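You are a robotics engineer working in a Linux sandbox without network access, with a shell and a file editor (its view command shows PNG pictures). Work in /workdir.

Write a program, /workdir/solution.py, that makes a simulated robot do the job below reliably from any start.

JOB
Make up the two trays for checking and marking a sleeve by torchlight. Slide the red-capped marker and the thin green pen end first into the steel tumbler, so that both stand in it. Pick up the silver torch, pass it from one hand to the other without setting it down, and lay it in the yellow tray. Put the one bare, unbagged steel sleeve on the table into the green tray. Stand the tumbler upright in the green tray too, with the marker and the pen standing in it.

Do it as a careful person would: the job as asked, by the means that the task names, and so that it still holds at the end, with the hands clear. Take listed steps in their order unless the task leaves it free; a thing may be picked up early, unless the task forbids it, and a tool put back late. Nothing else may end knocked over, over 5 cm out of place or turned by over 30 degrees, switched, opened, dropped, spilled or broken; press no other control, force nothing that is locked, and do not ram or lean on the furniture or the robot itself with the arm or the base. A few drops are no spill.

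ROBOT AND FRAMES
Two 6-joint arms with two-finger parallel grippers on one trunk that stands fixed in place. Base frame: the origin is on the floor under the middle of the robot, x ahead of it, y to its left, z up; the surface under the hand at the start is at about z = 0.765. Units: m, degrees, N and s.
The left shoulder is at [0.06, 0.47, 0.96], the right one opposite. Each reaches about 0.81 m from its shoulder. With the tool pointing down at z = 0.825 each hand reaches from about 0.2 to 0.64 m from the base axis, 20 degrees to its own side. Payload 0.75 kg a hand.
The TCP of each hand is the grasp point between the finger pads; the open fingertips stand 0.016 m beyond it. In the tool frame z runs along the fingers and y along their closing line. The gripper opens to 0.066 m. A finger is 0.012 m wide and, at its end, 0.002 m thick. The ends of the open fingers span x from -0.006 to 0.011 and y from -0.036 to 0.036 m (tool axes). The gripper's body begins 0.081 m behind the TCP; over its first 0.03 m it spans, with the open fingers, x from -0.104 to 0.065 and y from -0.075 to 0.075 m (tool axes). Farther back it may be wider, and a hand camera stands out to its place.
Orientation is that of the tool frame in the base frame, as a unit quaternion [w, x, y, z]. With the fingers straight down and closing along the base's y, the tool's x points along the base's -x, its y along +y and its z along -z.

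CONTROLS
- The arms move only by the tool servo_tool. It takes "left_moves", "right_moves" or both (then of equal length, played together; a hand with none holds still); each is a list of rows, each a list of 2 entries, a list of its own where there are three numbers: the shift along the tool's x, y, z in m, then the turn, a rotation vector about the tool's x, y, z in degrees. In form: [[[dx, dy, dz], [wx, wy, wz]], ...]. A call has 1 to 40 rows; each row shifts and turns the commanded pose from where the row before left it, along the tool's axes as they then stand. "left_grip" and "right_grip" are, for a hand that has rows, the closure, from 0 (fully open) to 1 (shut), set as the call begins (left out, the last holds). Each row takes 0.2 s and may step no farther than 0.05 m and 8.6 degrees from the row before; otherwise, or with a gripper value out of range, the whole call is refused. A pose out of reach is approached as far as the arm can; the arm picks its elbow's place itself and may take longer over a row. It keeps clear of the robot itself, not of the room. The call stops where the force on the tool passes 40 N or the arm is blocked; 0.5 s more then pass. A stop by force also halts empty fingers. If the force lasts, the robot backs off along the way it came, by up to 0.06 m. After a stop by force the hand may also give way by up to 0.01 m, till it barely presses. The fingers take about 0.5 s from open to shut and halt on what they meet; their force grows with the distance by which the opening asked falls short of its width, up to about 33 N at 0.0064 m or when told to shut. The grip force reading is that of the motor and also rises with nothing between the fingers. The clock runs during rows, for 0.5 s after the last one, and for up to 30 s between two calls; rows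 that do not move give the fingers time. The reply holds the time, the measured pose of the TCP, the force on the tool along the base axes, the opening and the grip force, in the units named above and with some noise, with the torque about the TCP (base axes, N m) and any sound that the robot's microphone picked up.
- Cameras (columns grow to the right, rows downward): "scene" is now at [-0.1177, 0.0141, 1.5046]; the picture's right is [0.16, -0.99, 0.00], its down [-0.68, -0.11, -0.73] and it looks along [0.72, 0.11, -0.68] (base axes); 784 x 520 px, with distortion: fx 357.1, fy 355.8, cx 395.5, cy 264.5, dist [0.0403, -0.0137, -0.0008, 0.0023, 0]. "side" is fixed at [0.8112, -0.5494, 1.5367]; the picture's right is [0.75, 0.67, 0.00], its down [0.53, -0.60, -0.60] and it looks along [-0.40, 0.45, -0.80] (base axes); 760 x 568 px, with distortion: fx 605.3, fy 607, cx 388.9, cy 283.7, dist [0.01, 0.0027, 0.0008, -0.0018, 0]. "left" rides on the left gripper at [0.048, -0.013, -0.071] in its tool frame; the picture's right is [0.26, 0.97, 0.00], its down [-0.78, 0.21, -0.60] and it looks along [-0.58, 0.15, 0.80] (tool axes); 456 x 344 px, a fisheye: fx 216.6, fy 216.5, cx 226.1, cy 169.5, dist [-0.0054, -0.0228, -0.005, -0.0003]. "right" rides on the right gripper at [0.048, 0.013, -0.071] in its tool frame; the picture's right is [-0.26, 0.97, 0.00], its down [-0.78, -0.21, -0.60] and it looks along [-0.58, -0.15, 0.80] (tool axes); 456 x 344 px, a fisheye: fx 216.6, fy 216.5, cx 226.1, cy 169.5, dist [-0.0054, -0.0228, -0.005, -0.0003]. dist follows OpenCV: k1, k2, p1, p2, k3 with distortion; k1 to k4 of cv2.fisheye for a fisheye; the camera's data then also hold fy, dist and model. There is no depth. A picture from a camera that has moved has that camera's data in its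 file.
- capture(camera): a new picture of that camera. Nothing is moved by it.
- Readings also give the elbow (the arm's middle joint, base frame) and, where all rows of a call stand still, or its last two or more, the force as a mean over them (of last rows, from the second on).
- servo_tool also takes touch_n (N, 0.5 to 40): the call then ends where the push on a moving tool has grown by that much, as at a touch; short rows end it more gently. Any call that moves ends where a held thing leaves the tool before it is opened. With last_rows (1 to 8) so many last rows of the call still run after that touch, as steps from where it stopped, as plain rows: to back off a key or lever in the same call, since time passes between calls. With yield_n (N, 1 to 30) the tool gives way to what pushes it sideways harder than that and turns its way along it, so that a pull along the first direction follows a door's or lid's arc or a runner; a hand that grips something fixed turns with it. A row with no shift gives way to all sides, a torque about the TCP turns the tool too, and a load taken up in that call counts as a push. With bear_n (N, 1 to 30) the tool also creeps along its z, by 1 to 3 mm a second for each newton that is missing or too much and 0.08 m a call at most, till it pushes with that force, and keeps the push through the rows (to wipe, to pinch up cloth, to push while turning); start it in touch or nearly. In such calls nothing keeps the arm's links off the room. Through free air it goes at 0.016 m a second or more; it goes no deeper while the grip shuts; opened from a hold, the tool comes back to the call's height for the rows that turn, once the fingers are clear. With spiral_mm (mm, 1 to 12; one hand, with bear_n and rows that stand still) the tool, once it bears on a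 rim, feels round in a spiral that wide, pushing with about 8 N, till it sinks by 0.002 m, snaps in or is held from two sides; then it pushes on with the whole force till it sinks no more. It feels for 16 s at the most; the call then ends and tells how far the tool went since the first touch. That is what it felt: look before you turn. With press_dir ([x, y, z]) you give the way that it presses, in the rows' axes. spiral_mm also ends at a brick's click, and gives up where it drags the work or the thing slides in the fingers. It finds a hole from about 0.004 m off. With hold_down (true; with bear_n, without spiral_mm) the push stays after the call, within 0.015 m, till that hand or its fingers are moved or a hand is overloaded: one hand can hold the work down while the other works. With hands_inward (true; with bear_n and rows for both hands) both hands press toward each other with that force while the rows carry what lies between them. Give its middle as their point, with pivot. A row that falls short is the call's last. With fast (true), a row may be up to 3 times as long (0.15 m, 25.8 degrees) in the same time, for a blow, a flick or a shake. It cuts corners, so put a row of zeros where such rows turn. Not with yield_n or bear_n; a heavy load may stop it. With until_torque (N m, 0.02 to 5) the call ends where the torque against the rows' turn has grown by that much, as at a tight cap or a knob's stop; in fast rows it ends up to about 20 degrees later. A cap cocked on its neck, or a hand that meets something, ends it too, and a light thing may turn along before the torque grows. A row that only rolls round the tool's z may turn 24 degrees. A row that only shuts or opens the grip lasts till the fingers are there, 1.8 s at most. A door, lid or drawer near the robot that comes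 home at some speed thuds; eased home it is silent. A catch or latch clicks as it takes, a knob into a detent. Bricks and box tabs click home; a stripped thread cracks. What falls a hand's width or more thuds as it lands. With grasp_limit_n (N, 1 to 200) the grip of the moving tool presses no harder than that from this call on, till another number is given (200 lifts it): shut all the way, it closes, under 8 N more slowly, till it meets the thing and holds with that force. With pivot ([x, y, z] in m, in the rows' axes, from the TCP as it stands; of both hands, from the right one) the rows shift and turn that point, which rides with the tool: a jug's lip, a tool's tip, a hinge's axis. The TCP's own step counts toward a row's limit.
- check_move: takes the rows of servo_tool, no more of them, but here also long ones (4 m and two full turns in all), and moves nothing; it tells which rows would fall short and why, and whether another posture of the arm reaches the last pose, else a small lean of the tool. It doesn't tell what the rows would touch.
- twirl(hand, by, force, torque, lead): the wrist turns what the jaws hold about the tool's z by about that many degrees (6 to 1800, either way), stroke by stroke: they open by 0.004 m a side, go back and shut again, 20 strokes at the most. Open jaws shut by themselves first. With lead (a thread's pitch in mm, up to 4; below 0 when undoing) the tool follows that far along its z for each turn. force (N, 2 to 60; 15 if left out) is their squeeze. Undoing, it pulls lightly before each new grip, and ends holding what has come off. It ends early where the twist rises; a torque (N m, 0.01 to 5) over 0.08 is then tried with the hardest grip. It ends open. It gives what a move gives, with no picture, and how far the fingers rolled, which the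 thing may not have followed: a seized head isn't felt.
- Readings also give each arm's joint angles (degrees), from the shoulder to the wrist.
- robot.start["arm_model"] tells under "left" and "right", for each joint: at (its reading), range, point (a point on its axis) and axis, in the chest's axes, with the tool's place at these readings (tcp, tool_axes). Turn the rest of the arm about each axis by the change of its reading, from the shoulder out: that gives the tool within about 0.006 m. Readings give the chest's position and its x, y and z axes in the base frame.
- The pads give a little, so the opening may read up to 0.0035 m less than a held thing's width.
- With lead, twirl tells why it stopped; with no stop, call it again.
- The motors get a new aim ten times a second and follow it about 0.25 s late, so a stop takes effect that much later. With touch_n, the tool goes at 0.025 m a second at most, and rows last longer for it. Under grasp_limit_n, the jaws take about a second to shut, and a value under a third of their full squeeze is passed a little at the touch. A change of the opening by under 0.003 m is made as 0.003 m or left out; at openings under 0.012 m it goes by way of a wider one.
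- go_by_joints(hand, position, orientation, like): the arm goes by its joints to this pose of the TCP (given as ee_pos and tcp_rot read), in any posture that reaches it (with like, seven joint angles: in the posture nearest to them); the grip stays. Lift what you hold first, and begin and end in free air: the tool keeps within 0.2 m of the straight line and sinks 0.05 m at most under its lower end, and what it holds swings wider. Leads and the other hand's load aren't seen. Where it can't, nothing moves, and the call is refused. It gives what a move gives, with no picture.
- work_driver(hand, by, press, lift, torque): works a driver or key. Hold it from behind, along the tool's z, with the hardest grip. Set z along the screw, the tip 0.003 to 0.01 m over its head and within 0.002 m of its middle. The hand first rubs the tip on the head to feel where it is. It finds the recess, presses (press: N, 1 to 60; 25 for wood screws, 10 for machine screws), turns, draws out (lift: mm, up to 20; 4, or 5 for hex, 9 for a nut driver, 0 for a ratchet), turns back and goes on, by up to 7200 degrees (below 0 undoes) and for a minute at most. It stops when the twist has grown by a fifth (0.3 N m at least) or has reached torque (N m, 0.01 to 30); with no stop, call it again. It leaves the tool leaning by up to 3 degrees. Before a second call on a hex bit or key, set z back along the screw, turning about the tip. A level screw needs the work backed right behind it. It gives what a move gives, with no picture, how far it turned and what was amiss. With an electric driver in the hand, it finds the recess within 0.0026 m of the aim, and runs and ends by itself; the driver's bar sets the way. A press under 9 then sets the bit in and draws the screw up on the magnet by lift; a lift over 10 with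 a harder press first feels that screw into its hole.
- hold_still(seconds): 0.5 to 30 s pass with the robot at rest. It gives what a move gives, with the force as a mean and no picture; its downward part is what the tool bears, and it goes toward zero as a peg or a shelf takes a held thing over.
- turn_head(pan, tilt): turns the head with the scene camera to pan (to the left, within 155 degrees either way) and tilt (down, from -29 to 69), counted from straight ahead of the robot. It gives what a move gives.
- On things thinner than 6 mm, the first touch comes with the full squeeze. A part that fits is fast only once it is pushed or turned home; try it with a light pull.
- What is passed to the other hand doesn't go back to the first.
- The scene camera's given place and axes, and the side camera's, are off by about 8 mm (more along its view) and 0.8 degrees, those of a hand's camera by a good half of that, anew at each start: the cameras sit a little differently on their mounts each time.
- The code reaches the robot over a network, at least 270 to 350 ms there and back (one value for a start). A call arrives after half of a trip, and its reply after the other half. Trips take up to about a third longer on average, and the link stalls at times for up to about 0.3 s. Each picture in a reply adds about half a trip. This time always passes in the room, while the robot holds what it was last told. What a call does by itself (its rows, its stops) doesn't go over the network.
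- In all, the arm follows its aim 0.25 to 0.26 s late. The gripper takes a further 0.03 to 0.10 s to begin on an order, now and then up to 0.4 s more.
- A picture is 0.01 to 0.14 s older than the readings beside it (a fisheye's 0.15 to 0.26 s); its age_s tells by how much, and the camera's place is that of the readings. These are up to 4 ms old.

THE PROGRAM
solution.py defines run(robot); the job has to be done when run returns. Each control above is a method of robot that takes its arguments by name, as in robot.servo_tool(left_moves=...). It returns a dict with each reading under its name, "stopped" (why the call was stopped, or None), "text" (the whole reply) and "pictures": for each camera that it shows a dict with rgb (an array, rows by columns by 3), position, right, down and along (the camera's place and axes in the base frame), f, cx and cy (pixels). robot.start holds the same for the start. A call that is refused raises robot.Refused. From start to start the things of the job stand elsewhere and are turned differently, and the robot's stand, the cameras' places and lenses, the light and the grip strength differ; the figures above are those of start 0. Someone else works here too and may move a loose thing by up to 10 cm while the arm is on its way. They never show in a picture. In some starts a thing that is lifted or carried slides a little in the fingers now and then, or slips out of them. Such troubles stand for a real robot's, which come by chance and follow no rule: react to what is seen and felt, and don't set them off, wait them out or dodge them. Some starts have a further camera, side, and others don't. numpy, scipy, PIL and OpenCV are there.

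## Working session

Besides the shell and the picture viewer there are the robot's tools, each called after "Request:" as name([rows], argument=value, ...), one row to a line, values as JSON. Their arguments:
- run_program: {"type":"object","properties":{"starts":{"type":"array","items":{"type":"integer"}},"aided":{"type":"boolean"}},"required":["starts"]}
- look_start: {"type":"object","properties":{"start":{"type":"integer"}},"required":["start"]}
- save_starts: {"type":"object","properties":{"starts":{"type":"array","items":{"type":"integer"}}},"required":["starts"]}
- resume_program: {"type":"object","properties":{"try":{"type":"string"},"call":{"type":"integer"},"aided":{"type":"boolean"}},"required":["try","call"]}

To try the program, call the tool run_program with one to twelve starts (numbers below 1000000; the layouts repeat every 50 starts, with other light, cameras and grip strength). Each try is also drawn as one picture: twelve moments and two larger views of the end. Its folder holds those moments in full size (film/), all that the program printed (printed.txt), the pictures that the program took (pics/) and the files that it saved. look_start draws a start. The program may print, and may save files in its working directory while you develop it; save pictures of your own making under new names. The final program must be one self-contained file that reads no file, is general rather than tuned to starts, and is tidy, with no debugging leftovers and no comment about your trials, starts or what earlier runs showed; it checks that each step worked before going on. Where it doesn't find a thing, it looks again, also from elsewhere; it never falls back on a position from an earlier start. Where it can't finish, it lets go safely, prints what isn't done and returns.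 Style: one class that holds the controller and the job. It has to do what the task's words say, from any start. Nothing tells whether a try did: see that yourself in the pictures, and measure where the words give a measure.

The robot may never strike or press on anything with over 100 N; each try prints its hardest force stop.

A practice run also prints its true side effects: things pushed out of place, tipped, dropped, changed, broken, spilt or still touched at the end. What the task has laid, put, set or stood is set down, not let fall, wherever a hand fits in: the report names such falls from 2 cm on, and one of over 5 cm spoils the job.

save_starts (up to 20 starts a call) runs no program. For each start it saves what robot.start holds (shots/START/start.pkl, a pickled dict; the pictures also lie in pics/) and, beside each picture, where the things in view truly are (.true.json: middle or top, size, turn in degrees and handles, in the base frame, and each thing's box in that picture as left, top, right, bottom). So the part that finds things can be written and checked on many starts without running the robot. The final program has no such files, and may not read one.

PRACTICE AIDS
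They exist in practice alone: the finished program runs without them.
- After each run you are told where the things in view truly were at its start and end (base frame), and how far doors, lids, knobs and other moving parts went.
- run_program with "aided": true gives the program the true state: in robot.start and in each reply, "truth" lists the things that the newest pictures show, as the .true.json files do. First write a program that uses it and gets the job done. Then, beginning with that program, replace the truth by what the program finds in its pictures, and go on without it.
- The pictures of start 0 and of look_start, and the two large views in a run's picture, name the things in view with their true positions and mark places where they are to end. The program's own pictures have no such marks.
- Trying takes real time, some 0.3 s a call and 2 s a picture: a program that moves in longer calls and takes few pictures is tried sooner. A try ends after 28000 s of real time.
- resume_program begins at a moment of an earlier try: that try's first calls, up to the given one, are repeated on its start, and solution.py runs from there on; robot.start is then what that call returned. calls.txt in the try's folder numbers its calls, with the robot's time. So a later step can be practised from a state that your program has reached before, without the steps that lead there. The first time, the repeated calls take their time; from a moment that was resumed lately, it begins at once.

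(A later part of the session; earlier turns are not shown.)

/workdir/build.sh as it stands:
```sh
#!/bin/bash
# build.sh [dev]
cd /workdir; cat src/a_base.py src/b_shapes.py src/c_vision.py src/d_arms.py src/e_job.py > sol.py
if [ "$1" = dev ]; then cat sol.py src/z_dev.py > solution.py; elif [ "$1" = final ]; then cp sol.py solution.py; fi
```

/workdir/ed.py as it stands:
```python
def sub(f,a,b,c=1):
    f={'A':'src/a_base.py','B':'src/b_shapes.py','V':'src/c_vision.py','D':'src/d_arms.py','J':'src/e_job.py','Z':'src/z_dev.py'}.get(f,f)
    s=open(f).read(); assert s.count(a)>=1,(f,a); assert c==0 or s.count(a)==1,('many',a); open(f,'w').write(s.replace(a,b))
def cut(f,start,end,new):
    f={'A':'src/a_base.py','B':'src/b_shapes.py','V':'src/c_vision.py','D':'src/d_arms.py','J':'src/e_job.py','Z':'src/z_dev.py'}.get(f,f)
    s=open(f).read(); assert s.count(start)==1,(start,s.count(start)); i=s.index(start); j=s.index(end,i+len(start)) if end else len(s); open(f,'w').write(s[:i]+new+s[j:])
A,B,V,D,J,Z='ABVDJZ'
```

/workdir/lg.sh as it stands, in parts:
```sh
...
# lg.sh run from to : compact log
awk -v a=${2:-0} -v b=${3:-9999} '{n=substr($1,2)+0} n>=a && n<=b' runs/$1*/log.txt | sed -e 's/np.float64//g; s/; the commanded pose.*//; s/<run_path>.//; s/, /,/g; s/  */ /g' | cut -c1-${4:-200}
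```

```bash
cd /workdir; for s in 198 199; do echo == $s; n=$(grep -n RECOVER runs/044_start$s/log.txt | head -1 | cut -d: -f1); sed -n "$((n-22)),$((n+30))p" runs/044_start$s/log.txt | sed -e 's/np.float64//g; s/, /,/g; s/  */ /g' | cut -c1-190; done
```

```text
== 198
[32] plan_pick left pen tumbler (3.88,'gap',0.036,'z',[0.11,-0.42,-0.9],'x',[0.23,-0.87,0.44])
[33] travel left [0.387,-0.004,0.914] err [1.5,1.8,-7.4] [0.3,1.6,0.2] q [-51.0,33.0,75.0,-15.0,50.0,-149.0] F [-13.9,16.3,-0.3] w 0.066 0.1
[34] LOOK left ('pen',) d [3.5,4.0,3.7] e [-1.7,4.1,4.9]
[34] marker ok [] 5.14 est-true [-1.1,10.0,-3.7] tilt 96
[34] tumbler ok [(0.69,0.74,2.2)] est-true [0.9,-1.2,-0.5] tilt 0
[34] sleeve ok [(0.47,0.34,1.3)] est-true [2.7,-0.1,0.5] tilt 0
[34] pen ok [(0.65,1.0,1.0)] est-true [2.2,0.4,0.0] tilt 0
[34] plan_pick left pen tumbler (2.19,'gap',0.036,'z',[0.11,-0.42,-0.9],'x',[0.22,-0.87,0.44])
[35] travel left [0.399,-0.04,0.838] err [-0.5,-0.5,0.8] [-0.2,0.1,-0.0] q [-55.0,45.0,68.0,-11.0,43.0,-147.0] F [-7.8,12.8,4.3] w 0.066 0.0
[36] LOOK left ('pen',) d [6.0,4.9,1.7] e [-2.2,4.1,5.1]
[36] marker MISS [] est-true [-1.4,9.9,-3.7] tilt 96
[36] sleeve ok [(0.78,0.55,1.6)] est-true [2.6,-0.1,0.5] tilt 0
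[36] pen ok [(0.67,1.0,1.0)] est-true [2.1,2.6,0.0] tilt 0
[36] plan_pick left pen tumbler (2.19,'gap',0.036,'z',[0.11,-0.42,-0.9],'x',[0.22,-0.87,0.44])
[37] grip left 0.036 -> 0.036 0.1 F [-4.4,5.2,2.9]
[38] travel left [0.359,-0.035,0.842] err [-0.9,0.4,-4.1] [0.5,0.4,0.0] q [-58.0,40.0,77.0,-9.0,40.0,-151.0] F [13.7,-20.8,-4.5] w 0.036 0.0
[39] slide left [0.363,-0.05,0.811] err [2.4,0.6,3.0] [-0.1,0.0,0.3] q [-59.0,45.0,73.0,-9.0,38.0,-151.0] F [-10.4,18.4,3.0] w 0.036 0.0
[40] slide left [0.366,-0.065,0.779] err [-0.7,0.2,0.6] [-0.2,-0.3,-0.1] q [-59.0,51.0,68.0,-9.0,36.0,-151.0] F [-11.3,20.3,6.4] w 0.036 0.0
[41] pressed left [0.366,-0.065,0.779] err [-0.7,-1.2,0.9] [-0.4,-0.4,-0.1] q [-59.0,51.0,68.0,-9.0,36.0,-151.0] F [-1.1,3.4,3.8] w 0.036 0.1
[42] slide left [0.367,-0.066,0.777] err [-0.9,0.3,3.4] [-0.2,-0.2,-0.3] q [-59.0,51.0,68.0,-9.0,37.0,-151.0] F [-14.9,21.4,7.5] w 0.0358 0.1
[43] pressed left [0.366,-0.065,0.779] err [-0.6,-1.0,0.7] [-0.1,-0.1,-0.3] q [-59.0,51.0,68.0,-9.0,37.0,-151.0] F [-8.7,12.7,4.0] w 0.036 0.1
[44] grip left 0 -> 0.0 25.5 F [1.4,-1.9,4.1]
[44] RECOVER the left hand closed to 0.000 m on the pen
[45] grip left 0.02 -> 0.0199 0.1 F [4.7,-7.1,3.1]
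[46] slide left [0.362,-0.044,0.825] err [-0.8,0.4,-5.2] [0.4,0.3,-0.3] q [-58.0,43.0,75.0,-9.0,38.0,-150.0] F [11.5,-19.1,-7.6] w 0.0199 0.0
[47] travel left [0.28,0.47,1.06] err [-2.3,1.4,6.6] [-0.4,-1.6,0.2] q [-1.0,-28.0,116.0,3.0,90.0,3.0] F [12.4,-1.1,6.3] w 0.0199 0.0
[48] grip left 0.066 -> 0.066 0.0 F [7.4,0.5,3.1]
[49] LOOK scene ('pen','tumbler') d [-11.4,7.2,11.6] e [0.2,-1.2,0.1]
[49] green tray ok [(0.86,1.0,0.6)] est-true [6.4,2.4,0.5] tilt 0
[49] yellow tray ok [(0.84,1.0,1.6)] 
[49] marker ok [] 5.92 est-true [-0.6,10.3,-3.7] tilt 96
[49] tumbler ok [(0.61,1.0,0.5)] est-true [1.6,-1.0,-0.5] tilt 0
[49] torch ok [(0.49,1.0,1.1)] est-true [1.8,-0.9,-3.3] tilt 0
[49] sleeve ok [(0.61,1.0,0.4)] est-true [2.6,-0.0,0.5] tilt 0
[49] pen ok [(-0.33,1.0,0.0),(0.34,1.0,3.7),(0.34,1.0,0.6),(0.34,1.0,0.3)] est-true [1.6,-0.7,0.0] tilt 0
[49] plan_pick left pen tumbler (3.66,'gap',0.036,'z',[0.05,-0.17,-0.98],'x',[0.28,-0.94,0.17])
[49] plan_pick right pen tumbler (7.08,'gap',0.036,'z',[-0.13,0.42,-0.9],'x',[-0.26,0.86,0.44])
[49] plan_pick left pen tumbler (3.66,'gap',0.036,'z',[0.05,-0.17,-0.98],'x',[0.28,-0.94,0.17])
[50] travel left [0.42,0.039,0.928] err [1.2,1.1,-7.0] [-0.0,1.0,0.2] q [-50.0,39.0,58.0,-2.0,74.0,-151.0] F [-16.3,19.7,-2.4] w 0.066 0.1
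[51] LOOK left ('pen',) d [1.7,3.2,2.4] e [-1.5,3.6,5.1]
[51] marker ok [] 7.82 est-true [-1.5,10.4,-3.7] tilt 96
[51] tumbler ok [(0.69,0.85,0.8)] est-true [0.5,-0.8,-0.5] tilt 0
[51] torch ok [(0.39,0.47,1.7)] est-true [1.5,-0.7,-3.3] tilt 0
[51] sleeve ok [(0.64,0.91,0.5)] est-true [2.2,0.2,0.5] tilt 0
[51] pen ok [(0.69,1.0,0.7)] est-true [1.7,1.5,0.0] tilt 0
[51] plan_pick left pen tumbler (2.59,'gap',0.027999999999999997,'z',[0.05,-0.17,-0.98],'x',[0.28,-0.95,0.17])
[52] travel left [0.385,0.027,0.844] err [0.3,-1.6,-1.2] [0.4,-0.0,-0.2] q [-51.0,32.0,93.0,-20.0,29.0,-135.0] F [13.9,-15.1,-6.0] w 0.066 0.0
[53] LOOK left ('pen',) d [5.9,3.6,3.3] e [-1.5,4.2,5.7]
[53] marker MISS [] est-true [-1.4,10.4,-3.7] tilt 96
[53] sleeve ok [(0.57,0.46,0.8)] est-true [2.0,0.1,0.5] tilt 0
[53] pen ok [(0.64,1.0,0.9)] est-true [4.1,1.4,0.0] tilt 0
[53] plan_pick left pen tumbler (2.5,'gap',0.027999999999999997,'z',[0.05,-0.17,-0.98],'x',[0.28,-0.94,0.17])
[54] slide left [0.389,0.022,0.815] err [-1.2,0.8,1.5] [-0.3,0.1,0.2] q [-54.0,43.0,72.0,-2.0,54.0,-153.0] F [-12.5,19.7,1.4] w 0.0281 0.1
== 199
[33] plan_pick right pen tumbler (9.05,'gap',0.036,'z',[-0.02,0.44,-0.9],'x',[-0.03,0.9,0.44])
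[33] plan_pick left pen tumbler (3.42,'gap',0.036,'z',[0.02,-0.44,-0.9],'x',[0.03,-0.9,0.44])
[34] travel left [0.329,-0.066,0.914] err [3.9,0.6,-8.3] [0.1,1.5,0.3] q [-59.0,39.0,65.0,-16.0,55.0,-144.0] F [-9.7,17.3,0.9] w 0.066 0.0
[35] LOOK left ('pen',) d [-1.1,-5.1,1.0] e [-0.4,-0.6,-0.5]
[35] marker MISS [] est-true [1.1,13.4,-2.9] tilt 94
[35] torch ok [(0.61,0.88,2.3)] est-true [-2.0,1.0,-3.3] tilt 0
[35] pen ok [(0.58,1.0,1.5)] est-true [-1.3,-1.4,0.0] tilt 0
[35] plan_pick left pen tumbler (1.75,'gap',0.036,'z',[0.02,-0.44,-0.9],'x',[0.04,-0.9,0.44])
[36] travel left [0.329,-0.102,0.878] err [0.0,-0.0,0.4] [-0.1,-0.0,-0.1] q [-61.0,46.0,57.0,-14.0,55.0,-148.0] F [-13.0,24.3,-0.6] w 0.066 0.1
[37] LOOK left ('pen',) d [-2.3,-6.2,0.6] e [-0.4,-0.9,-0.5]
[37] marker MISS [] est-true [1.1,13.9,-2.9] tilt 94
[37] torch ok [(0.64,0.7,1.3)] est-true [-2.1,1.5,-3.3] tilt 0
[37] pen ok [(0.61,1.0,0.6)] est-true [-1.9,-2.9,0.0] tilt 0
[37] plan_pick left pen tumbler (1.77,'gap',0.036,'z',[0.02,-0.44,-0.9],'x',[0.05,-0.9,0.44])
[38] grip left 0.036 -> 0.0361 0.0 F [-13.8,25.2,-1.0]
[39] travel left [0.328,-0.061,0.842] err [-0.4,1.9,-4.2] [0.2,0.2,-0.4] q [-58.0,41.0,74.0,-18.0,44.0,-141.0] F [12.8,-22.0,-4.1] w 0.0361 0.0
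[40] slide left [0.329,-0.077,0.811] err [0.5,1.3,2.9] [0.0,-0.1,0.3] q [-59.0,46.0,70.0,-18.0,42.0,-142.0] F [-10.4,19.1,4.3] w 0.0361 0.1
[41] slide left [0.329,-0.092,0.779] err [-0.4,-0.7,1.6] [-0.2,0.1,0.2] q [-60.0,52.0,65.0,-18.0,41.0,-143.0] F [-10.8,20.2,5.9] w 0.0361 0.1
[42] pressed left [0.329,-0.092,0.779] err [-0.1,-2.1,2.7] [-0.4,-0.0,0.3] q [-60.0,52.0,64.0,-18.0,41.0,-143.0] F [-9.3,18.9,3.0] w 0.0361 0.0
[43] slide left [0.329,-0.093,0.777] err [-0.8,-1.3,4.3] [-0.5,-0.1,-0.3] q [-60.0,52.0,64.0,-18.0,41.0,-142.0] F [-13.7,20.3,6.9] w 0.0361 1.1
[44] pressed left [0.329,-0.092,0.779] err [-0.4,-4.2,2.3] [-0.8,-0.1,-0.4] q [-60.0,53.0,64.0,-19.0,41.0,-142.0] F [5.2,-8.1,2.9] w 0.0361 0.1
[45] grip left 0 -> 0.0 25.8 F [0.9,-1.3,3.0]
[45] RECOVER the left hand closed to 0.000 m on the pen
[46] grip left 0.02 -> 0.02 0.1 F [0.7,-0.9,4.2]
[47] slide left [0.328,-0.074,0.826] err [-0.5,2.3,-3.5] [0.4,0.4,0.1] q [-59.0,44.0,71.0,-19.0,43.0,-141.0] F [11.6,-21.5,-6.6] w 0.02 0.0
[48] travel left [0.28,0.47,1.06] err [-4.0,-0.6,7.8] [-0.2,-1.8,0.2] q [1.0,-28.0,115.0,-1.0,92.0,1.0] F [12.0,-1.1,6.1] w 0.02 0.0
[49] grip left 0.066 -> 0.066 0.0 F [-2.2,-0.6,-4.5]
[50] LOOK scene ('pen','tumbler') d [-12.4,7.1,1.4] e [-0.5,-1.3,0.4]
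[50] green tray ok [(0.85,1.0,0.9)] 
[50] yellow tray ok [(0.81,1.0,1.1)] 
[50] marker ok [] 5.72 est-true [2.3,16.3,-3.7] tilt 94
[50] tumbler ok [(0.59,1.0,0.4)] est-true [1.9,4.2,-0.5] tilt 0
[50] torch ok [(0.54,1.0,0.8)] est-true [-2.1,1.5,-3.3] tilt 0
[50] sleeve ok [(0.59,1.0,0.3)] est-true [1.3,1.4,0.5] tilt 0
[50] pen ok [(-0.26,1.0,0.0),(0.6,1.0,0.4),(0.19,1.0,0.5),(0.6,1.0,0.1)] est-true [0.0,0.2,-1.0] tilt 54
[50] plan_pick left pen tumbler None
[50] plan_pick right pen tumbler (13.87,'gap',0.036,'z',[0.04,0.31,-0.95],'x',[0.12,0.94,0.31])
[50] plan_pick left pen middle of the table None
[50] plan_pick right pen middle of the table (2.28,'gap',0.036,'z',[-0.04,-0.31,-0.95],'x',[-0.12,-0.94,0.31])
[50] plan_pick right pen middle of the table (2.28,'gap',0.036,'z',[-0.04,-0.31,-0.95],'x',[-0.12,-0.94,0.31])
[51] travel right [0.385,-0.129,0.923] err [1.6,1.3,-5.7] [0.1,1.6,-0.0] q [49.0,38.0,63.0,-6.0,96.0,-33.0] F [-12.5,-14.3,-1.0] w 0.0658 0.0
[52] LOOK right ('pen',) d [1.4,2.5,0.8] e [-1.2,-3.0,2.0]
[52] yellow tray ok [(0.71,0.81,1.6)] est-true [6.8,1.4,0.5] tilt 0
[52] marker ok [] 6.13 est-true [-7.1,5.9,-1.0] tilt 94
[52] tumbler ok [(0.55,0.73,1.4)] est-true [1.1,4.8,-0.5] tilt 0
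[52] torch ok [(0.48,0.92,1.1)] est-true [-2.1,1.9,-3.3] tilt 0
[52] sleeve ok [(0.66,1.0,1.1)] est-true [1.5,1.7,0.5] tilt 0
[52] pen ok [(0.4,1.0,1.1)] est-true [2.4,-0.3,-1.0] tilt 54
[52] plan_pick right pen middle of the table (1.52,'gap',0.036,'z',[-0.03,-0.31,-0.95],'x',[-0.09,-0.95,0.31])
[53] travel right [0.348,-0.112,0.842] err [1.2,1.4,0.5] [0.3,0.0,0.2] q [53.0,40.0,73.0,-5.0,83.0,-28.0] F [2.3,1.1,5.2] w 0.0658 0.1
[54] LOOK right ('pen',) d [1.2,1.3,-0.5] e [-1.0,-2.8,2.3]
[54] yellow tray ok [(0.7,0.52,1.4)] est-true [6.3,1.3,0.5] tilt 0
[54] marker MISS [] est-true [-6.6,5.7,-1.0] tilt 94
```

```bash
cd /workdir && sed -n 795,880p src/e_job.py; grep -n "def press" -A32 src/d_arms.py
```

```text
            stations = np.stack([takes[few], backed(takes[few], 0.07)], 1)
            return (pinch_cost(self.hand_room(taker, stations, WIDEST, ["torch"]).min(1), 0.03)
                    + self.passing_cost(giver, offers[some[few]])
                    + pinch_cost(self.hand_room(giver, backed(offers[some[few]], 0.06), WIDEST, ["torch"]), 0.02))

        best, _ = cheapest(costs[some] + taking.min(1), crowding) if len(some) else (None, None)
        if best is None:
            raise Setback("there is no room to pass the torch")
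        return offers[some[best]]

    # --------------------------------------------------------------- steps

    def approach(self, hand, name, goal):
        """Close in on a thing, planning anew after each look, till a close look leaves the grasp as planned.
        Where the looks go on disagreeing about the best grasp, the last one counts."""
        plan = self.plan_pick(hand, name, goal)
        for stand_off in (0.15, 0.065, 0.065, 0.065)[name in self.held:]:
            if plan and name not in self.inspect(hand, name, backed(plan.end, stand_off)):
                self.note_missed(name)
                raise Setback(f"the {name} is not where it was")
            earlier, plan = plan, self.plan_pick(hand, name, goal)
            if plan is None:
                raise Setback(f"the {hand} hand finds no grasp of the {name}")
            if stand_off < 0.1 and alike(earlier.end, plan.end, 0.03, 25 * DEG):
                break
        return plan

    def close_in(self, plan):
        """Slide the open fingers round a thing; at a pen, a little deeper unless they have met the table.
        Gives how far short they have stayed."""
        short = self.press(plan.hand, plan.end, plan.end[:3, 2], 0, 0.01)
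        if plan.name in PENS and short < 0.004:
            short = self.press(plan.hand, plan.end, plan.end[:3, 2], 0.003, 0.01)
        return short

    def grasp(self, hand, name, goal):
        """Close the fingers of an empty hand on a thing that is to go to the goal."""
        plan = self.approach(hand, name, goal)
        if not alike(self.tool(hand), backed(plan.end, 0.06), 0.025, 25 * DEG):
            self.set_grip(hand, plan.gap)
            self.travel(hand, backed(plan.end, 0.07))
        self.slide(hand, backed(plan.end, 0.035), 0.02, plan.gap)
        self.stir()
        if not alike(self.tool(hand), backed(plan.end, 0.035), 0.011, 10 * DEG) or self.close_in(plan) > 0.008:
            self.blocked[name].append(plan.grip[:3, 3])
            raise Setback(f"the {hand} hand met something before the {name}")
        self.set_grip(hand, 0)
        least, most = plan.grasps.widths
        if self.opening(hand) > most:
            self.blocked[name].append(plan.grip[:3, 3])
        if not least <= self.opening(hand) <= most:
            raise Setback(f"the {hand} hand closed to {self.opening(hand):.3f} m on the {name}")
        seat = inverse(plan.grip)
        self.held[name] = Record(hand=hand, grasps=plan.grasps, gap=plan.gap, seat=seat, pose=seat, seen=True,
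                                 goal=goal, tries=0)
        for names in (self.resting, self.checked, self.fallen):
            names.discard(name)

    def feels_load(self, hand):
        hold = self.held.get(self.load(hand))
        return hold and self.opening(hand) >= hold.grasps.widths[0] and self.reading[f"{hand}_grasp_force"] > 5

    def check_hold(self, name):
        """Feel and look whether a thing is still in the fingers, and how it sits there."""
        hand = self.held[name].hand
        if not self.feels_load(hand):
            raise Setback(f"the {name} is no longer in the {hand} hand")
        self.look(hand)

    def lift(self, hand, height):
        """Raise the hand; a load makes the soft arm fall short at first."""
        goal = shifted(self.tool(hand), height * UP)
        for _ in range(3):
            if (goal - self.tool(hand))[2, 3] > 0.012:
                self.slide(hand, goal)

    def pick(self, plan):
        """Grasp a thing and lift it. If it does not sit in the fingers as planned, it is grasped afresh once."""
        hand, name = plan.hand, plan.name
        self.grasp(hand, name, plan.goal)
        hold = self.held[name]
        well_held = name in self.look(hand) and alike(hold.pose, hold.seat, 0.02, 20 * DEG)
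        if not well_held and name not in self.regrasped:
            self.regrasped.add(name)
            self.note_dropped(hand)
            raise Setback(f"the {name} does not sit in the {hand} hand as planned")
```

```bash
cd /workdir && cat src/d_arms.py | sed -n 60,217p; grep -n "def press" -A25 src/e_job.py; cat pz.py; cat pz2.py
```

```text
def joint_cost(angles):
    """The cost of being near the ends of the joints' ranges."""
    margin = np.minimum(angles - LOWEST, HIGHEST - angles) / LEEWAY
    return (2 * np.clip(1 - margin, 0, 3) ** 2 + 8 * np.clip(1 - 4 * margin, 0, 1) + IMPOSSIBLE * (margin < 0)).sum(-1)


def pinch_cost(room, margin):
    """The cost of passing with less room than the margin."""
    return 4 * np.clip(1 - room / margin, 0, 2) ** 2 + IMPOSSIBLE * (room < -0.003)


def finger_points(side, gap):
    return (FINGER_CORNERS + np.multiply.outer(gap, (0, 0.5, 0))[..., None, :]) * (1, side, 1)


def hand_points(gap):
    """Points on the hand, in the tool's frame, for each opening."""
    body = np.broadcast_to(HAND_BODY, np.shape(gap) + HAND_BODY.shape)
    return np.concatenate([finger_points(-1, gap), finger_points(1, gap), body], -2)


def body_distance(points):
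    """About how far points, in the tool's frame, are from the body of the hand."""
    points = points[..., None, :]
    return np.maximum(HAND_BOXES[:, 0] - points, points - HAND_BOXES[:, 1]).max(-1).min(-1)


def fingers_distance(points, gap):
    """About how far points, in the tool's frame, are from the fingers and what is between them."""
    x, y, z = np.moveaxis(points, -1, 0)
    x_from, x_to, _, y_to = (np.interp(z, FINGER[:, 0], column) for column in FINGER.T[1:])
    return np.max([x_from - x, x - x_to, abs(y) - gap / 2 - y_to, z - TIP_Z], 0)


def backed(poses, by):
    """Poses of the tool drawn back along its fingers."""
    return shifted(poses, -by * poses[..., :3, 2])


def between(values, places, marks=None):
    """Rows interpolated at these places; the given rows stand at marks, or evenly from 0 to 1."""
    marks = np.linspace(0, 1, len(values)) if marks is None else marks
    return np.stack([np.interp(places, marks, column) for column in values.T], -1)


def row_steps(poses):
    """The shifts and the turns (degrees) from each pose to the next, in its own axes."""
    steps = inverse(poses[:-1]) @ poses[1:]
    return steps[:, :3, 3], turn_of(steps[:, :3, :3]) / DEG


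def cheapest(costs, dear_costs, batch=150, most=3000):
    """The index and total of the best option. dear_costs(indices) is asked only where it may matter."""
    order, best, total = np.argsort(costs)[:most], None, IMPOSSIBLE
    for first in range(0, len(order), batch):
        some = order[first:first + batch]
        some = some[costs[some] < total]
        if not len(some):
            break
        totals = costs[some] + dear_costs(some)
        if totals.min() < total:
            best, total = some[totals.argmin()], totals.min()
    return best, total


# ------------------------------------------------------------------ grasps
# A grasp is a pose of the tool in the thing's frame, with the opening before it and a cost.

# Standard deviations of a held thing's twist in the tool's axes: as it settles, and after a slip.
ROD_PLAY = [(0.005, 0.001, 0.003, 0.015, 0.08, 0.015), (0.02, 0.001, 0.01, 0.015, 0.24, 0.015)]
SWING_PLAY = (0.006, 0.006, 0.006, 0.08, 0.2, 0.08)
WALL_PLAY = [(0.004, 0.001, 0.004, 0.04, 0.04, 0.04), (0.01, 0.002, 0.01, 0.06, 0.08, 0.06)]
# Where the torch would pass, in the tool's frame, if it swung down about the pads.
TORCH_SWING = np.vstack([radius * circle(16)[:8, [0, 2, 1]] + (0, aside, 0)
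                         for radius in (0.06, 0.085, 0.11) for aside in (-0.02, 0.02)])


def grasp_set(point, axes, depth, gap, cost, widths, play=ROD_PLAY):
    """Grasps that have the point on the pads' middle line, that deep behind the fingertips.
    widths: the least and the most that the fingers read when they hold the thing and nothing else."""
    poses = pose(point, axes) @ pose(vec(-PAD_X, 0, depth - TIP_Z), np.eye(3))
    return Record(poses=poses, gap=gap + 0 * cost, cost=cost, widths=widths, play=play)


def along_axis(place, facing, tilt, roll):
    """Tool axes and points for grasps across a lying thing, at a place on its axis."""
    axes = about_z(roll) @ about_y(-np.pi / 2) @ about_z(np.pi * (facing < 0)) @ about_y(tilt) @ DOWN
    return vec(0, 0, place), axes


def pen_grasps(name, upper_end, widths, tilts=(0, 10, 18, 26), insets=(0.024,)):
    """Near one end, best the one that is to stand up, with the fingertips at the table
    and the hand leaning away from the other end."""
    end, tilt, spare, inset = grid((-1, 1), DEG * np.array(tilts), (0.012, 0.018, 0.026), insets)
    radius, length = SHAPES[name].rest[2, 3], SHAPES[name].walls[-1, 0]
    depth = (min(radius + 0.001, 0.008) - 0.0055 * abs(np.sin(tilt))) / np.cos(tilt)
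    cost = 0.4 * abs(tilt - 18 * DEG) / (10 * DEG) + 30 * (0.026 - spare) + 0.4 * (end != upper_end)
    return grasp_set(*along_axis(end * (length - inset), end, tilt, 0), depth, 2 * radius + spare, cost, widths)


def torch_grasps(places, rolls, gaps):
    """Across the shaft, best near the neck, where the torch is in balance."""
    place, facing, tilt, roll, gap = grid(places, (-1, 1), DEG * np.array([-38, -27, -14, 0, 14, 27, 38]),
                                          DEG * np.array(rolls), gaps)
    depth = (0.015 - 0.0055 * abs(np.sin(tilt))) / np.cos(tilt)
    cost = 3 * tilt ** 2 + 2 * (abs(roll) - abs(roll).min()) + 200 * (place.max() - place)
    return grasp_set(*along_axis(place, facing, tilt, roll), depth, gap, cost, (0.019, 0.034))


def wall_grasps(radius, height, depth, taper, gap, widths):
    """One finger inside and one outside the wall, whose top is at that radius and height."""
    around, facing, tilt = grid(np.arange(24) * 15 * DEG, (-1, 1), DEG * 10.5 * np.arange(-5, 6))
    frame = pose(0 * UP, about_z(around)) @ pose((0, radius, height), about_x(-taper))
    axes = about_z(np.pi * (facing < 0)) @ about_y(tilt) @ DOWN
    cost = 5 * tilt ** 2 + 6 * (abs(tilt) > 45 * DEG)
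    grasps = grasp_set(vec(0, 0, -0.3 * depth * np.cos(tilt)), axes, 0.7 * depth, gap, cost, widths, WALL_PLAY)
    grasps.poses = frame @ grasps.poses
    return grasps


def righting_grasps():
    """Across the narrow part of a tipped tumbler. To stand it up, the hand has to lean towards its mouth."""
    facing, tilt, roll = grid((-1, 1), DEG * np.array([-40, -25, 0, 20, 30, 40]), DEG * np.arange(-2, 3) * 14)
    return grasp_set(*along_axis(0.028, facing, facing * tilt, roll), 0.012, WIDEST, abs(roll), (0.048, 0.063))


GRASPS = {"marker": pen_grasps("marker", 1, (0.011, 0.024)), "pen": pen_grasps("pen", -1, (0.003, 0.016)),
          "torch": torch_grasps([0.014], (-10, 0, 10), (0.040, 0.052)),
          "sleeve": wall_grasps(0.027, 0.035, 0.024, 0.0, 0.034, (0.002, 0.022)),
          "tumbler": wall_grasps(0.0345, TUMBLER_HEIGHT, 0.030, 6 * DEG, 0.026, (0.0012, 0.010))}
# A pen that is only moved on the table may be held anywhere along it.
SHIFTING = {**GRASPS, **{name: pen_grasps(name, 1, GRASPS[name].widths, (-18, 0, 18), np.linspace(0.024, 0.112, 5))
                         for name in PENS}}
TAKE_OVER, RIGHTING = torch_grasps((-0.016, -0.023), (-130, -112, 112, 130), [0.042]), righting_grasps()


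def in_tumbler(name, foot, towards, lean, end):
    """Poses of a pen in the tumbler's frame: its lower end at foot, leaning towards that
    bearing, with its own z up (end 1) or down (end -1)."""
    axes = about_z(towards) @ about_y(lean)
    flip = np.where(np.reshape(end, (-1, 1, 1)) > 0, about_z(np.pi), about_y(np.pi))
    return pose(foot + TUMBLER_FLOOR * UP + SHAPES[name].walls[-1, 0] * axes[..., 2], axes @ flip)


def stances(name):
    """The ways in which a pen may stand in the tumbler."""
    radius = SHAPES[name].rest[2, 3]
    feet = (0.024 - radius) * np.vstack([0 * UP, circle(6) / 2, circle(12)])
    tops = (0.035 - radius) * np.vstack([0 * UP, circle(6) / 3, circle(14) * 2 / 3, circle(28)])
    foot, top, end = grid(np.arange(len(feet)), np.arange(len(tops)), (-1, 1))
    x, y, _ = (tops[top] - feet[foot]).T
    lean = np.arctan2(np.hypot(x, y), TUMBLER_HEIGHT - TUMBLER_FLOOR)
    return in_tumbler(name, feet[foot], np.arctan2(y, x), lean, end)


STANCES, PEN_AXIS = {name: stances(name) for name in PENS}, axial(-0.068, 0.068, 12)
581:    def press(self, hand, goal, way, beyond, pace):
582-        """Slide to a pose and that far beyond it along the way, then take the push off again.
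583-        Gives how far short of the pose the tool has stayed."""
584-        aimed = self.slide(hand, shifted(goal, beyond * way), pace)
585-        short = (goal - self.tool(hand))[:3, 3] @ way
586-        if short > -beyond:
587-            self.command(hand, np.linspace(aimed, self.posture(hand) - self.lag[hand], 4))
588-        return short
589-
590-    def travel(self, hand, goal, gap=None):
591-        """Move the tool to a pose through free air, rising no higher than it takes to keep clear."""
592-        ends = np.stack([self.tool(hand), goal])
593-        upward = UP + 0.3 * unit((SHOULDER[hand] - ends[:, :3, 3]) * (1, 1, 0))
594-        routes = []
595-        for top in (0, 0.86, 0.89, 0.92, 0.95, 0.98, 1.02, 1.06):
596-            raised = shifted(ends, np.maximum(top - ends[:, 2, 3], 0)[:, None] * upward)
597-            via = self.angles(hand, np.stack([ends[0], *raised, ends[1]]))
598-            path = between(via, np.r_[np.linspace(0, 1, 6), np.linspace(1, 2, 30), np.linspace(2, 3, 6)] / 3)
599-            poses = self.reached(hand, path)
600-            steps = np.linalg.norm(np.diff(poses[:, :3, 3], axis=0), axis=1) + 0.03 * abs(np.diff(path, axis=0)).max(1)
601-            cost = steps @ (1 + 4 * self.passing_cost(hand, poses[1:])) + 0.03 * joint_cost(via).sum()
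602-            routes.append((cost, top, via))
603-        self.follow(hand, min(routes)[2][1:], 0.03 if self.load(hand) else 0.04, gap)
604-
605-    def park(self, hand):
606-        if not self.is_parked(hand):
import glob,re,numpy as np,collections
R=[]
for d in sorted(glob.glob('runs/03[1346]_*')+glob.glob('runs/04[03]_*')):
    try: L=[l for l in open(d+'/log.txt') if re.search(r'\] (slide|pressed|grip|RECOVER)',l)]
    except: continue
    for i,l in enumerate(L):
        m=re.match(r'\[(\d+)\] slide (\w+) \[(.*?)\] err \[(.*?)\].* F \[(.*?)\] w ([\d.]+)',l.replace('np.float64',''))
        if not m: continue
        p=eval(m[3]); 
        if p[2]<0.785 and float(m[6])>0.02 and float(m[6])<0.05 and i+1<len(L):
            e=eval(m[4]); F=eval(m[5]); nx=L[i+1]
            if 'pressed' in nx or 'RECOVER' in nx or 'grip' in nx:
                R.append((d[5:],int(m[1]),m[2],round(p[2],3),e[2],round(float(np.linalg.norm(F))),F[2],'STOP' if 'RECOVER' in nx else ''))
e=np.array([r[4] for r in R]); print(len(R),np.percentile(e,[1,5,25,50,75,95,99]).round(1))
F=np.array([r[5] for r in R]); print(np.percentile(F,[1,5,25,50,75,95,99]))
for r in R:
    if r[4]>7 or r[7]: print(r)
by=collections.defaultdict(list)
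for r in R: by[(int(r[0].split('start')[1])%50,r[2][0])].append(r[4])
print({k:(len(v),round(float(np.median(v)),1)) for k,v in sorted(by.items())})
import glob,re,numpy as np,collections
R=[]
for d in sorted(glob.glob('runs/03[1346]_*')+glob.glob('runs/04[03]_*')):
    try: L=[l.replace('np.float64','') for l in open(d+'/log.txt') if re.search(r'\] (slide|pressed|grip|RECOVER)',l)]
    except: continue
    for i,l in enumerate(L[:-1]):
        m=re.match(r'\[(\d+)\] pressed (\w+) \[(.*?)\] err \[(.*?)\].* F \[(.*?)\] w ([\d.]+) ([\d.]+)',l)
        if not m or eval(m[3])[2]>0.786 or float(m[7])>8: continue
        g=re.match(r'\[\d+\] grip \w+ 0 -> ([\d.]+) ([\d.]+) F \[(.*?)\]',L[i+1])
        F=np.array(eval(m[5]))
        if g: R.append((F[2],eval(m[4])[2],float(g[1]),np.linalg.norm(np.array(eval(g[3]))-F),eval(g[3])[2]-F[2],float(m[7])))
        else: print(d,m[1],F,m[7],L[i+1][:50].strip())
R=np.array(R); print(len(R))
for lo,hi in ((-9,3),(3,5),(5,7),(7,9),(9,11),(11,30)):
    k=(R[:,0]>=lo)&(R[:,0]<hi)
    if k.any(): print('Fz',lo,hi,k.sum(),'change',np.percentile(R[k,3],[50,90,100]).round(1),'dFz',np.percentile(R[k,4],[10,50,90]).round(1),'missed',(R[k,2]<0.002).sum())
for lo,hi in ((-9,0),(0,1),(1,2),(2,3),(3,4),(4,9)):
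    k=(R[:,1]>=lo)&(R[:,1]<hi)
    if k.any(): print('errz',lo,hi,k.sum(),'Fz',np.percentile(R[k,0],[10,50,90]).round(1),'missed',(R[k,2]<0.002).sum())
```

```bash
cd /workdir && sed -n 535,590p src/e_job.py; for d in runs/044_*; do echo $d; grep -E '\] (slide|pressed|grip)' $d/log.txt | sed -e 's/np.float64//g; s/, /,/g; s/  */ /g' | awk '{a[NR]=$0} END{for(i=1;i<=NR;i++) if(a[i] ~ /pressed/ && a[i+2] ~ /pressed/) {for(j=i-1;j<=i+3;j++) print a[j]; print ""}}' | sed -E 's/ q \[[^]]*\]//' | cut -c1-130; done
```

```text
    def command(self, hand, aims, gap=None):
        """Send the rows that lead the commanded pose through these joint angles."""
        rows = np.stack(row_steps(forward(hand, aims)), 1).round(6).tolist()
        grip = {}
        if gap is not None:
            self.ordered_gap[hand], grip[f"{hand}_grip"] = gap, float(np.clip(1 - gap / WIDEST, 0, 1))
        for first in range(0, len(rows), 40):
            try:
                self.reading = self.robot.servo_tool(**{f"{hand}_moves": rows[first:first + 40]}, **grip)
            except self.robot.Refused as refusal:
                raise Setback(f"a move of the {hand} hand was refused: {refusal}") from refusal
            if self.reading["stopped"]:
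                self.lag[hand] = (LAG_RISING + LAG_FALLING) / 2
                if "left the tool" in self.reading["stopped"]:
                    self.note_dropped(hand)
                raise Setback(f"the {hand} hand was {self.reading['stopped']}")

    def set_grip(self, hand, gap):
        self.command(hand, np.tile(self.posture(hand), (2, 1)), gap)

    def follow(self, hand, via, pace, gap=None):
        """Move through these joint angles, easing in and out, by pace metres a row at most.
        Each joint's command leads it by its lag. Gives the last command."""
        path = between(np.vstack([self.posture(hand), via]), np.linspace(0, 1, 300))
        aims = [path[0] - self.lag[hand]]
        for angles, step in zip(path[1:], np.diff(path, axis=0)):
            settled = np.where(step > 0, LAG_RISING, LAG_FALLING)
            self.lag[hand] = settled + (self.lag[hand] - settled) * np.exp(-abs(step) / (0.06 * DEG))
            aims.append(angles - self.lag[hand])
        shifts, turns = row_steps(forward(hand, np.array(aims)))
        rows = np.maximum(np.linalg.norm(shifts, axis=1) / pace, np.linalg.norm(turns, axis=1) / 7.5)
        marks = np.r_[0, np.cumsum(rows)]
        eased = marks[-1] * (1 - np.cos(np.linspace(0, np.pi, int(marks[-1] * np.pi / 2) + 3))) / 2
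        self.command(hand, between(np.array(aims), eased, marks), gap)
        return aims[-1]

    def slide(self, hand, goal, pace=0.015, gap=None):
        """Move the tool to a pose along a straight line."""
        start = self.tool(hand)
        twist = np.r_[goal[:3, 3] - start[:3, 3], turn_of(goal[:3, :3] @ start[:3, :3].T)]
        via = self.angles(hand, twisted(start, np.linspace(0, 1, 11)[:, None] * twist))
        if np.abs(np.diff(via, axis=0)).max() > 25 * DEG:
            raise Setback(f"the {hand} wrist cannot follow the line")
        return self.follow(hand, via[1:], pace, gap)

    def press(self, hand, goal, way, beyond, pace):
        """Slide to a pose and that far beyond it along the way, then take the push off again.
        Gives how far short of the pose the tool has stayed."""
        aimed = self.slide(hand, shifted(goal, beyond * way), pace)
        short = (goal - self.tool(hand))[:3, 3] @ way
        if short > -beyond:
            self.command(hand, np.linspace(aimed, self.posture(hand) - self.lag[hand], 4))
        return short

    def travel(self, hand, goal, gap=None):
runs/044_start191
[14] slide right [0.405,-0.217,0.782] err [-0.8,0.1,0.2] [0.1,-0.1,-0.3] F [-11.1,-8.4,6.6] w 0.044 0.0
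[15] pressed right [0.405,-0.217,0.782] err [-0.3,0.2,0.3] [0.1,-0.1,-0.3] F [-7.1,-4.7,4.7] w 0.044 0.0
[16] slide right [0.406,-0.217,0.779] err [-0.6,0.8,3.1] [0.1,-0.3,-0.2] F [-8.9,-8.4,9.8] w 0.0438 0.0
[17] pressed right [0.405,-0.217,0.782] err [0.6,1.2,0.2] [0.2,-0.4,-0.1] F [-8.4,-7.3,2.3] w 0.0438 0.0
[18] grip right 0 -> 0.0189 30.9 F [-8.1,-6.6,3.0]

[42] slide right [0.378,-0.15,0.78] err [-0.3,-1.8,3.5] [-0.2,0.1,0.3] F [-14.1,-13.9,13.0] w 0.036 1.0
[43] pressed right [0.378,-0.15,0.78] err [-0.2,-1.4,3.4] [-0.2,0.1,0.3] F [-9.8,-7.6,5.0] w 0.0358 0.7
[44] slide right [0.378,-0.149,0.777] err [0.7,-1.7,6.3] [-0.2,0.0,0.5] F [-15.9,-19.5,20.3] w 0.0362 1.4
[45] pressed right [0.378,-0.15,0.78] err [1.0,-0.5,3.3] [-0.1,0.1,0.3] F [-6.5,-6.6,5.8] w 0.036 0.7
[46] grip right 0 -> 0.0078 31.3 F [-5.7,-4.9,3.3]

runs/044_start198
[13] slide right [0.448,-0.156,0.782] err [0.2,0.0,-0.3] [0.1,-0.2,0.2] F [1.8,3.1,3.9] w 0.0439 0.1
[13] pressed right [0.448,-0.156,0.782] err [0.2,0.0,-0.3] [0.1,-0.2,0.2] F [1.8,3.1,3.9] w 0.0439 0.1
[14] slide right [0.448,-0.157,0.779] err [-0.1,0.5,1.2] [0.2,0.2,-0.1] F [-15.8,-14.0,6.5] w 0.0437 0.0
[15] pressed right [0.448,-0.156,0.782] err [0.1,-0.5,-1.6] [0.2,0.3,-0.3] F [-7.0,-5.9,6.6] w 0.0437 0.0
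[16] grip right 0 -> 0.019 30.0 F [4.9,6.1,7.5]

[40] slide left [0.366,-0.065,0.779] err [-0.7,0.2,0.6] [-0.2,-0.3,-0.1] F [-11.3,20.3,6.4] w 0.036 0.0
[41] pressed left [0.366,-0.065,0.779] err [-0.7,-1.2,0.9] [-0.4,-0.4,-0.1] F [-1.1,3.4,3.8] w 0.036 0.1
[42] slide left [0.367,-0.066,0.777] err [-0.9,0.3,3.4] [-0.2,-0.2,-0.3] F [-14.9,21.4,7.5] w 0.0358 0.1
[43] pressed left [0.366,-0.065,0.779] err [-0.6,-1.0,0.7] [-0.1,-0.1,-0.3] F [-8.7,12.7,4.0] w 0.036 0.1
[44] grip left 0 -> 0.0 25.5 F [1.4,-1.9,4.1]

[55] slide left [0.39,0.016,0.78] err [0.5,-0.1,1.8] [-0.0,-0.2,0.2] F [-14.0,22.1,8.9] w 0.0281 0.8
[56] pressed left [0.39,0.016,0.78] err [0.8,-0.6,1.9] [-0.1,-0.3,0.3] F [-12.2,20.0,6.5] w 0.0281 0.2
[57] slide left [0.391,0.016,0.777] err [1.0,-0.5,4.9] [-0.3,-0.4,-0.2] F [-13.2,17.4,9.8] w 0.0283 0.7
[58] pressed left [0.39,0.016,0.78] err [1.2,-1.3,2.0] [-0.3,-0.4,-0.4] F [-13.9,20.2,3.9] w 0.0281 0.2
[59] grip left 0 -> 0.0108 33.0 F [-8.9,14.4,3.5]

runs/044_start199
[13] slide right [0.443,-0.182,0.782] err [0.5,0.1,0.5] [-0.5,-0.2,-0.1] F [2.8,2.9,4.4] w 0.0439 0.1
[14] pressed right [0.443,-0.182,0.782] err [0.2,-0.1,0.0] [-0.5,-0.2,-0.3] F [-10.6,-8.8,3.8] w 0.0439 0.6
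[15] slide right [0.442,-0.182,0.779] err [0.9,0.6,2.8] [-0.3,-0.2,-0.1] F [13.3,12.4,4.2] w 0.0437 0.1
[16] pressed right [0.443,-0.182,0.782] err [0.5,-0.4,0.1] [-0.3,-0.2,-0.1] F [-4.8,-3.4,-0.2] w 0.0439 0.0
[17] grip right 0 -> 0.0189 33.4 F [-5.3,-4.0,0.7]

[41] slide left [0.329,-0.092,0.779] err [-0.4,-0.7,1.6] [-0.2,0.1,0.2] F [-10.8,20.2,5.9] w 0.0361 0.1
[42] pressed left [0.329,-0.092,0.779] err [-0.1,-2.1,2.7] [-0.4,-0.0,0.3] F [-9.3,18.9,3.0] w 0.0361 0.0
[43] slide left [0.329,-0.093,0.777] err [-0.8,-1.3,4.3] [-0.5,-0.1,-0.3] F [-13.7,20.3,6.9] w 0.0361 1.1
[44] pressed left [0.329,-0.092,0.779] err [-0.4,-4.2,2.3] [-0.8,-0.1,-0.4] F [5.2,-8.1,2.9] w 0.0361 0.1
[45] grip left 0 -> 0.0 25.8 F [0.9,-1.3,3.0]

[58] slide right [0.385,-0.133,0.78] err [0.1,1.3,1.2] [0.0,-0.2,0.0] F [2.1,4.3,9.2] w 0.0354 0.0
[59] pressed right [0.385,-0.133,0.78] err [0.1,1.3,1.1] [0.0,-0.2,0.0] F [-2.1,0.1,6.9] w 0.0357 0.1
[60] slide right [0.385,-0.134,0.777] err [0.3,2.1,3.8] [0.1,-0.4,0.1] F [7.1,11.4,12.9] w 0.0354 0.1
[61] pressed right [0.385,-0.133,0.78] err [-0.1,1.3,1.1] [0.1,-0.4,0.0] F [-11.3,-12.1,5.8] w 0.0357 0.0
[62] grip right 0 -> 0.0087 33.2 F [5.5,5.1,8.2]

[83] slide left [0.382,0.054,0.78] err [0.0,1.5,3.2] [-0.1,-0.3,-0.3] F [-14.1,19.2,11.5] w 0.0366 2.0
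[84] pressed left [0.382,0.054,0.78] err [0.4,1.0,3.2] [-0.2,-0.4,-0.4] F [-10.1,14.3,8.6] w 0.0363 1.3
[85] slide left [0.382,0.053,0.777] err [1.2,1.3,6.2] [-0.2,-0.5,-0.1] F [-15.2,22.0,16.1] w 0.0368 2.3
[86] pressed left [0.382,0.054,0.78] err [1.4,0.1,3.4] [-0.2,-0.4,0.1] F [-2.4,5.9,9.2] w 0.0366 2.2
[87] grip left 0 -> 0.0085 33.8 F [-3.0,4.9,5.2]

runs/044_start241
[12] slide right [0.408,-0.22,0.782] err [-1.0,0.7,2.5] [0.2,0.2,-0.3] F [-17.0,-11.2,14.4] w 0.0445 1.3
[13] pressed right [0.408,-0.22,0.782] err [-0.6,0.9,2.5] [0.4,0.3,-0.3] F [-9.8,-8.0,8.3] w 0.0445 0.9
[14] slide right [0.409,-0.22,0.779] err [0.4,1.0,5.5] [0.3,-0.3,-0.7] F [-15.3,-8.8,17.4] w 0.0445 0.8
[15] pressed right [0.408,-0.22,0.782] err [1.9,1.1,2.9] [0.2,-0.5,-0.8] F [-7.8,-9.0,5.8] w 0.0441 0.1
[16] grip right 0 -> 0.019 30.3 F [-9.1,-7.4,5.4]

[40] slide right [0.383,-0.152,0.78] err [1.2,1.5,3.0] [0.6,-0.2,-0.0] F [-7.9,-9.0,12.9] w 0.0357 0.1
[41] pressed right [0.383,-0.152,0.78] err [1.8,3.3,3.3] [0.8,-0.6,0.5] F [-8.1,-8.6,6.0] w 0.0357 0.0
[42] slide right [0.383,-0.152,0.777] err [2.1,2.9,6.2] [0.8,-0.6,-0.5] F [-7.3,-6.6,9.2] w 0.0361 0.8
[43] pressed right [0.383,-0.152,0.78] err [1.9,3.4,3.2] [0.7,-0.3,-0.8] F [-4.9,-5.1,5.1] w 0.0357 0.1
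[44] grip right 0 -> 0.008 33.1 F [-5.7,-4.8,2.9]

runs/044_start266
[14] slide right [0.36,-0.117,0.782] err [-0.2,-1.2,0.2] [0.0,-0.0,0.1] F [-6.4,-8.7,6.2] w 0.036 0.0
[15] pressed right [0.36,-0.117,0.782] err [0.1,-1.0,0.2] [0.2,-0.1,0.0] F [-3.9,-7.6,5.0] w 0.036 0.1
[16] slide right [0.361,-0.116,0.779] err [-0.3,-0.9,2.1] [0.2,-0.1,0.0] F [-11.4,-15.2,8.8] w 0.0357 0.1
[17] pressed right [0.36,-0.117,0.782] err [0.7,-0.5,-0.7] [0.2,-0.1,0.0] F [-8.6,-10.6,7.0] w 0.0357 0.0
[18] grip right 0 -> 0.0192 20.9 F [-4.9,-6.0,5.6]

[40] slide right [0.389,-0.265,0.78] err [0.5,-0.3,1.2] [-0.0,-0.1,0.4] F [-12.3,-6.5,10.3] w 0.0363 0.7
[41] pressed right [0.389,-0.265,0.78] err [0.9,0.1,1.2] [0.1,-0.2,0.4] F [-7.7,-5.0,6.3] w 0.0363 0.6
[42] slide right [0.389,-0.265,0.777] err [2.0,-1.0,4.4] [-0.0,-0.4,0.4] F [7.6,-2.8,17.8] w 0.0369 1.6
[43] pressed right [0.389,-0.265,0.78] err [1.6,-0.1,1.5] [0.1,-0.3,0.0] F [-2.9,-4.0,7.9] w 0.0363 1.0
[44] grip right 0 -> 0.0114 21.1 F [-3.5,-3.4,9.5]

runs/044_start281
[11] slide right [0.478,-0.534,0.782] err [0.9,0.7,2.2] [-0.2,-0.2,0.2] F [2.4,-2.8,7.3] w 0.03 0.1
[12] pressed right [0.478,-0.534,0.782] err [0.9,0.7,2.2] [-0.2,-0.4,0.2] F [-4.6,-0.4,6.3] w 0.0297 0.1
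[13] slide right [0.478,-0.533,0.779] err [1.0,-0.2,5.0] [-0.1,-0.3,0.2] F [-13.8,2.8,12.5] w 0.0294 0.2
[14] pressed right [0.478,-0.534,0.782] err [1.2,0.7,2.1] [-0.1,-0.3,0.2] F [2.7,-3.6,6.8] w 0.0294 0.0
[15] grip right 0 -> 0.0189 33.1 F [-2.2,0.5,4.6]

[37] slide right [0.378,-0.581,0.78] err [0.4,-0.9,1.8] [-0.1,-0.6,0.1] F [2.3,-4.4,12.7] w 0.0354 0.0
[38] pressed right [0.378,-0.581,0.78] err [0.4,-0.9,1.8] [-0.1,-0.6,0.1] F [6.7,-7.2,12.5] w 0.0354 0.0
[39] slide right [0.378,-0.58,0.777] err [1.1,-1.7,4.6] [-0.2,-0.7,-0.2] F [-13.8,4.3,15.1] w 0.0363 1.9
[40] pressed right [0.378,-0.581,0.78] err [0.9,-0.8,1.8] [-0.1,-0.6,-0.2] F [1.4,-3.5,10.2] w 0.0363 1.3
[41] grip right 0 -> 0.0111 33.3 F [-0.1,-2.6,8.6]

runs/044_start283
[15] slide right [0.395,-0.039,0.782] err [0.2,-0.4,0.2] [-0.1,-0.2,-0.2] F [3.8,4.5,4.8] w 0.044 0.1
[16] pressed right [0.395,-0.039,0.782] err [0.1,-0.6,-0.2] [-0.1,-0.3,-0.2] F [7.3,10.9,8.6] w 0.044 0.1
[17] slide right [0.395,-0.039,0.779] err [0.2,-0.4,2.9] [-0.1,-0.3,-0.2] F [-12.5,-17.8,9.5] w 0.044 0.1
[18] pressed right [0.395,-0.039,0.782] err [1.2,0.7,0.1] [-0.0,-0.3,-0.1] F [-14.9,-19.2,5.2] w 0.044 0.1
[19] grip right 0 -> 0.0155 33.1 F [-6.6,-9.4,3.4]

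[40] slide left [0.336,0.0,0.782] err [-0.7,-1.0,-1.5] [-0.1,-0.1,-0.1] F [-7.5,13.8,4.7] w 0.044 0.0
[40] pressed left [0.336,0.0,0.782] err [-0.7,-1.0,-1.5] [-0.1,-0.1,-0.1] F [-7.5,13.8,4.7] w 0.044 0.0
[41] slide left [0.337,0.0,0.779] err [-0.9,-1.6,1.4] [0.1,0.3,-0.2] F [-7.3,12.6,4.5] w 0.044 0.0
[42] pressed left [0.336,0.0,0.782] err [1.6,-2.0,-1.5] [-0.1,0.2,0.2] F [-6.3,14.2,3.2] w 0.044 0.1
[43] grip left 0 -> 0.0167 30.5 F [-1.3,1.9,2.6]

[68] slide left [0.31,0.067,0.78] err [-1.2,-0.7,1.6] [-0.1,-0.2,0.1] F [-7.8,12.2,6.8] w 0.0357 0.5
[69] pressed left [0.31,0.067,0.78] err [-1.0,-1.0,1.6] [-0.2,-0.2,0.3] F [-5.0,8.2,3.1] w 0.0357 0.6
[70] slide left [0.311,0.067,0.777] err [-1.4,-1.5,4.5] [-0.5,-0.0,0.0] F [-6.6,8.8,14.8] w 0.0363 1.9
[71] pressed left [0.31,0.067,0.78] err [-1.0,-1.7,1.6] [-0.3,0.0,0.0] F [-8.9,15.4,6.8] w 0.036 1.4
[72] grip left 0 -> 0.0077 33.5 F [-3.8,8.4,6.0]

runs/044_start289
[11] slide left [0.466,0.007,0.781] err [1.7,0.3,3.4] [-0.2,0.1,0.2] F [-16.1,16.9,7.5] w 0.0357 0.1
[12] pressed left [0.466,0.007,0.781] err [2.8,-1.2,3.4] [-0.5,0.0,0.1] F [-8.1,8.2,3.8] w 0.036 0.0
[13] slide left [0.465,0.005,0.779] err [2.9,-0.4,5.8] [-0.7,-0.2,0.2] F [17.3,-12.5,10.2] w 0.036 0.0
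[14] pressed left [0.466,0.007,0.781] err [2.7,-1.7,3.2] [-0.6,-0.3,0.2] F [-3.0,4.7,6.4] w 0.0359 0.0
[15] grip left 0 -> 0.0157 33.3 F [1.9,-0.7,5.6]

[39] slide left [0.323,0.108,0.78] err [0.3,-1.3,1.8] [0.2,-0.0,0.1] F [3.1,-9.4,9.1] w 0.0354 0.1
[40] pressed left [0.323,0.108,0.78] err [0.3,-1.3,1.8] [0.2,-0.0,0.1] F [-2.3,1.0,7.7] w 0.0354 0.0
[41] slide left [0.323,0.109,0.777] err [0.5,-2.2,4.5] [0.1,-0.2,0.1] F [4.3,-11.3,14.5] w 0.0354 0.1
[42] pressed left [0.323,0.108,0.78] err [0.3,-1.2,1.8] [0.0,-0.1,0.2] F [-4.2,2.6,6.8] w 0.0354 0.1
[43] grip left 0 -> 0.0079 33.2 F [-5.4,8.0,5.2]
```

```bash
cd /workdir && cat > /tmp/e.py <<'E'
from ed import *
sub(J,'''        """Slide the open fingers round a thing; at a pen, a little deeper unless they have met the table.
        Gives how far short they have stayed."""''','''        """Slide the open fingers round a thing; at a pen, push on gently unless the table has held them back.
        Gives how far short they have stayed."""''')
sub(J,"plan.end[:3, 2], 0.003, 0.01)","plan.end[:3, 2], 0.006 - short, 0.01)")
E
PYTHONPATH=. python3 /tmp/e.py && ./build.sh dev && sed -n 820,831p src/e_job.py
```

```text
        return plan

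    def close_in(self, plan):
        """Slide the open fingers round a thing; at a pen, push on gently unless the table has held them back.
        Gives how far short they have stayed."""
        short = self.press(plan.hand, plan.end, plan.end[:3, 2], 0, 0.01)
        if plan.name in PENS and short < 0.004:
            short = self.press(plan.hand, plan.end, plan.end[:3, 2], 0.006 - short, 0.01)
        return short

    def grasp(self, hand, name, goal):
        """Close the fingers of an empty hand on a thing that is to go to the goal."""
```

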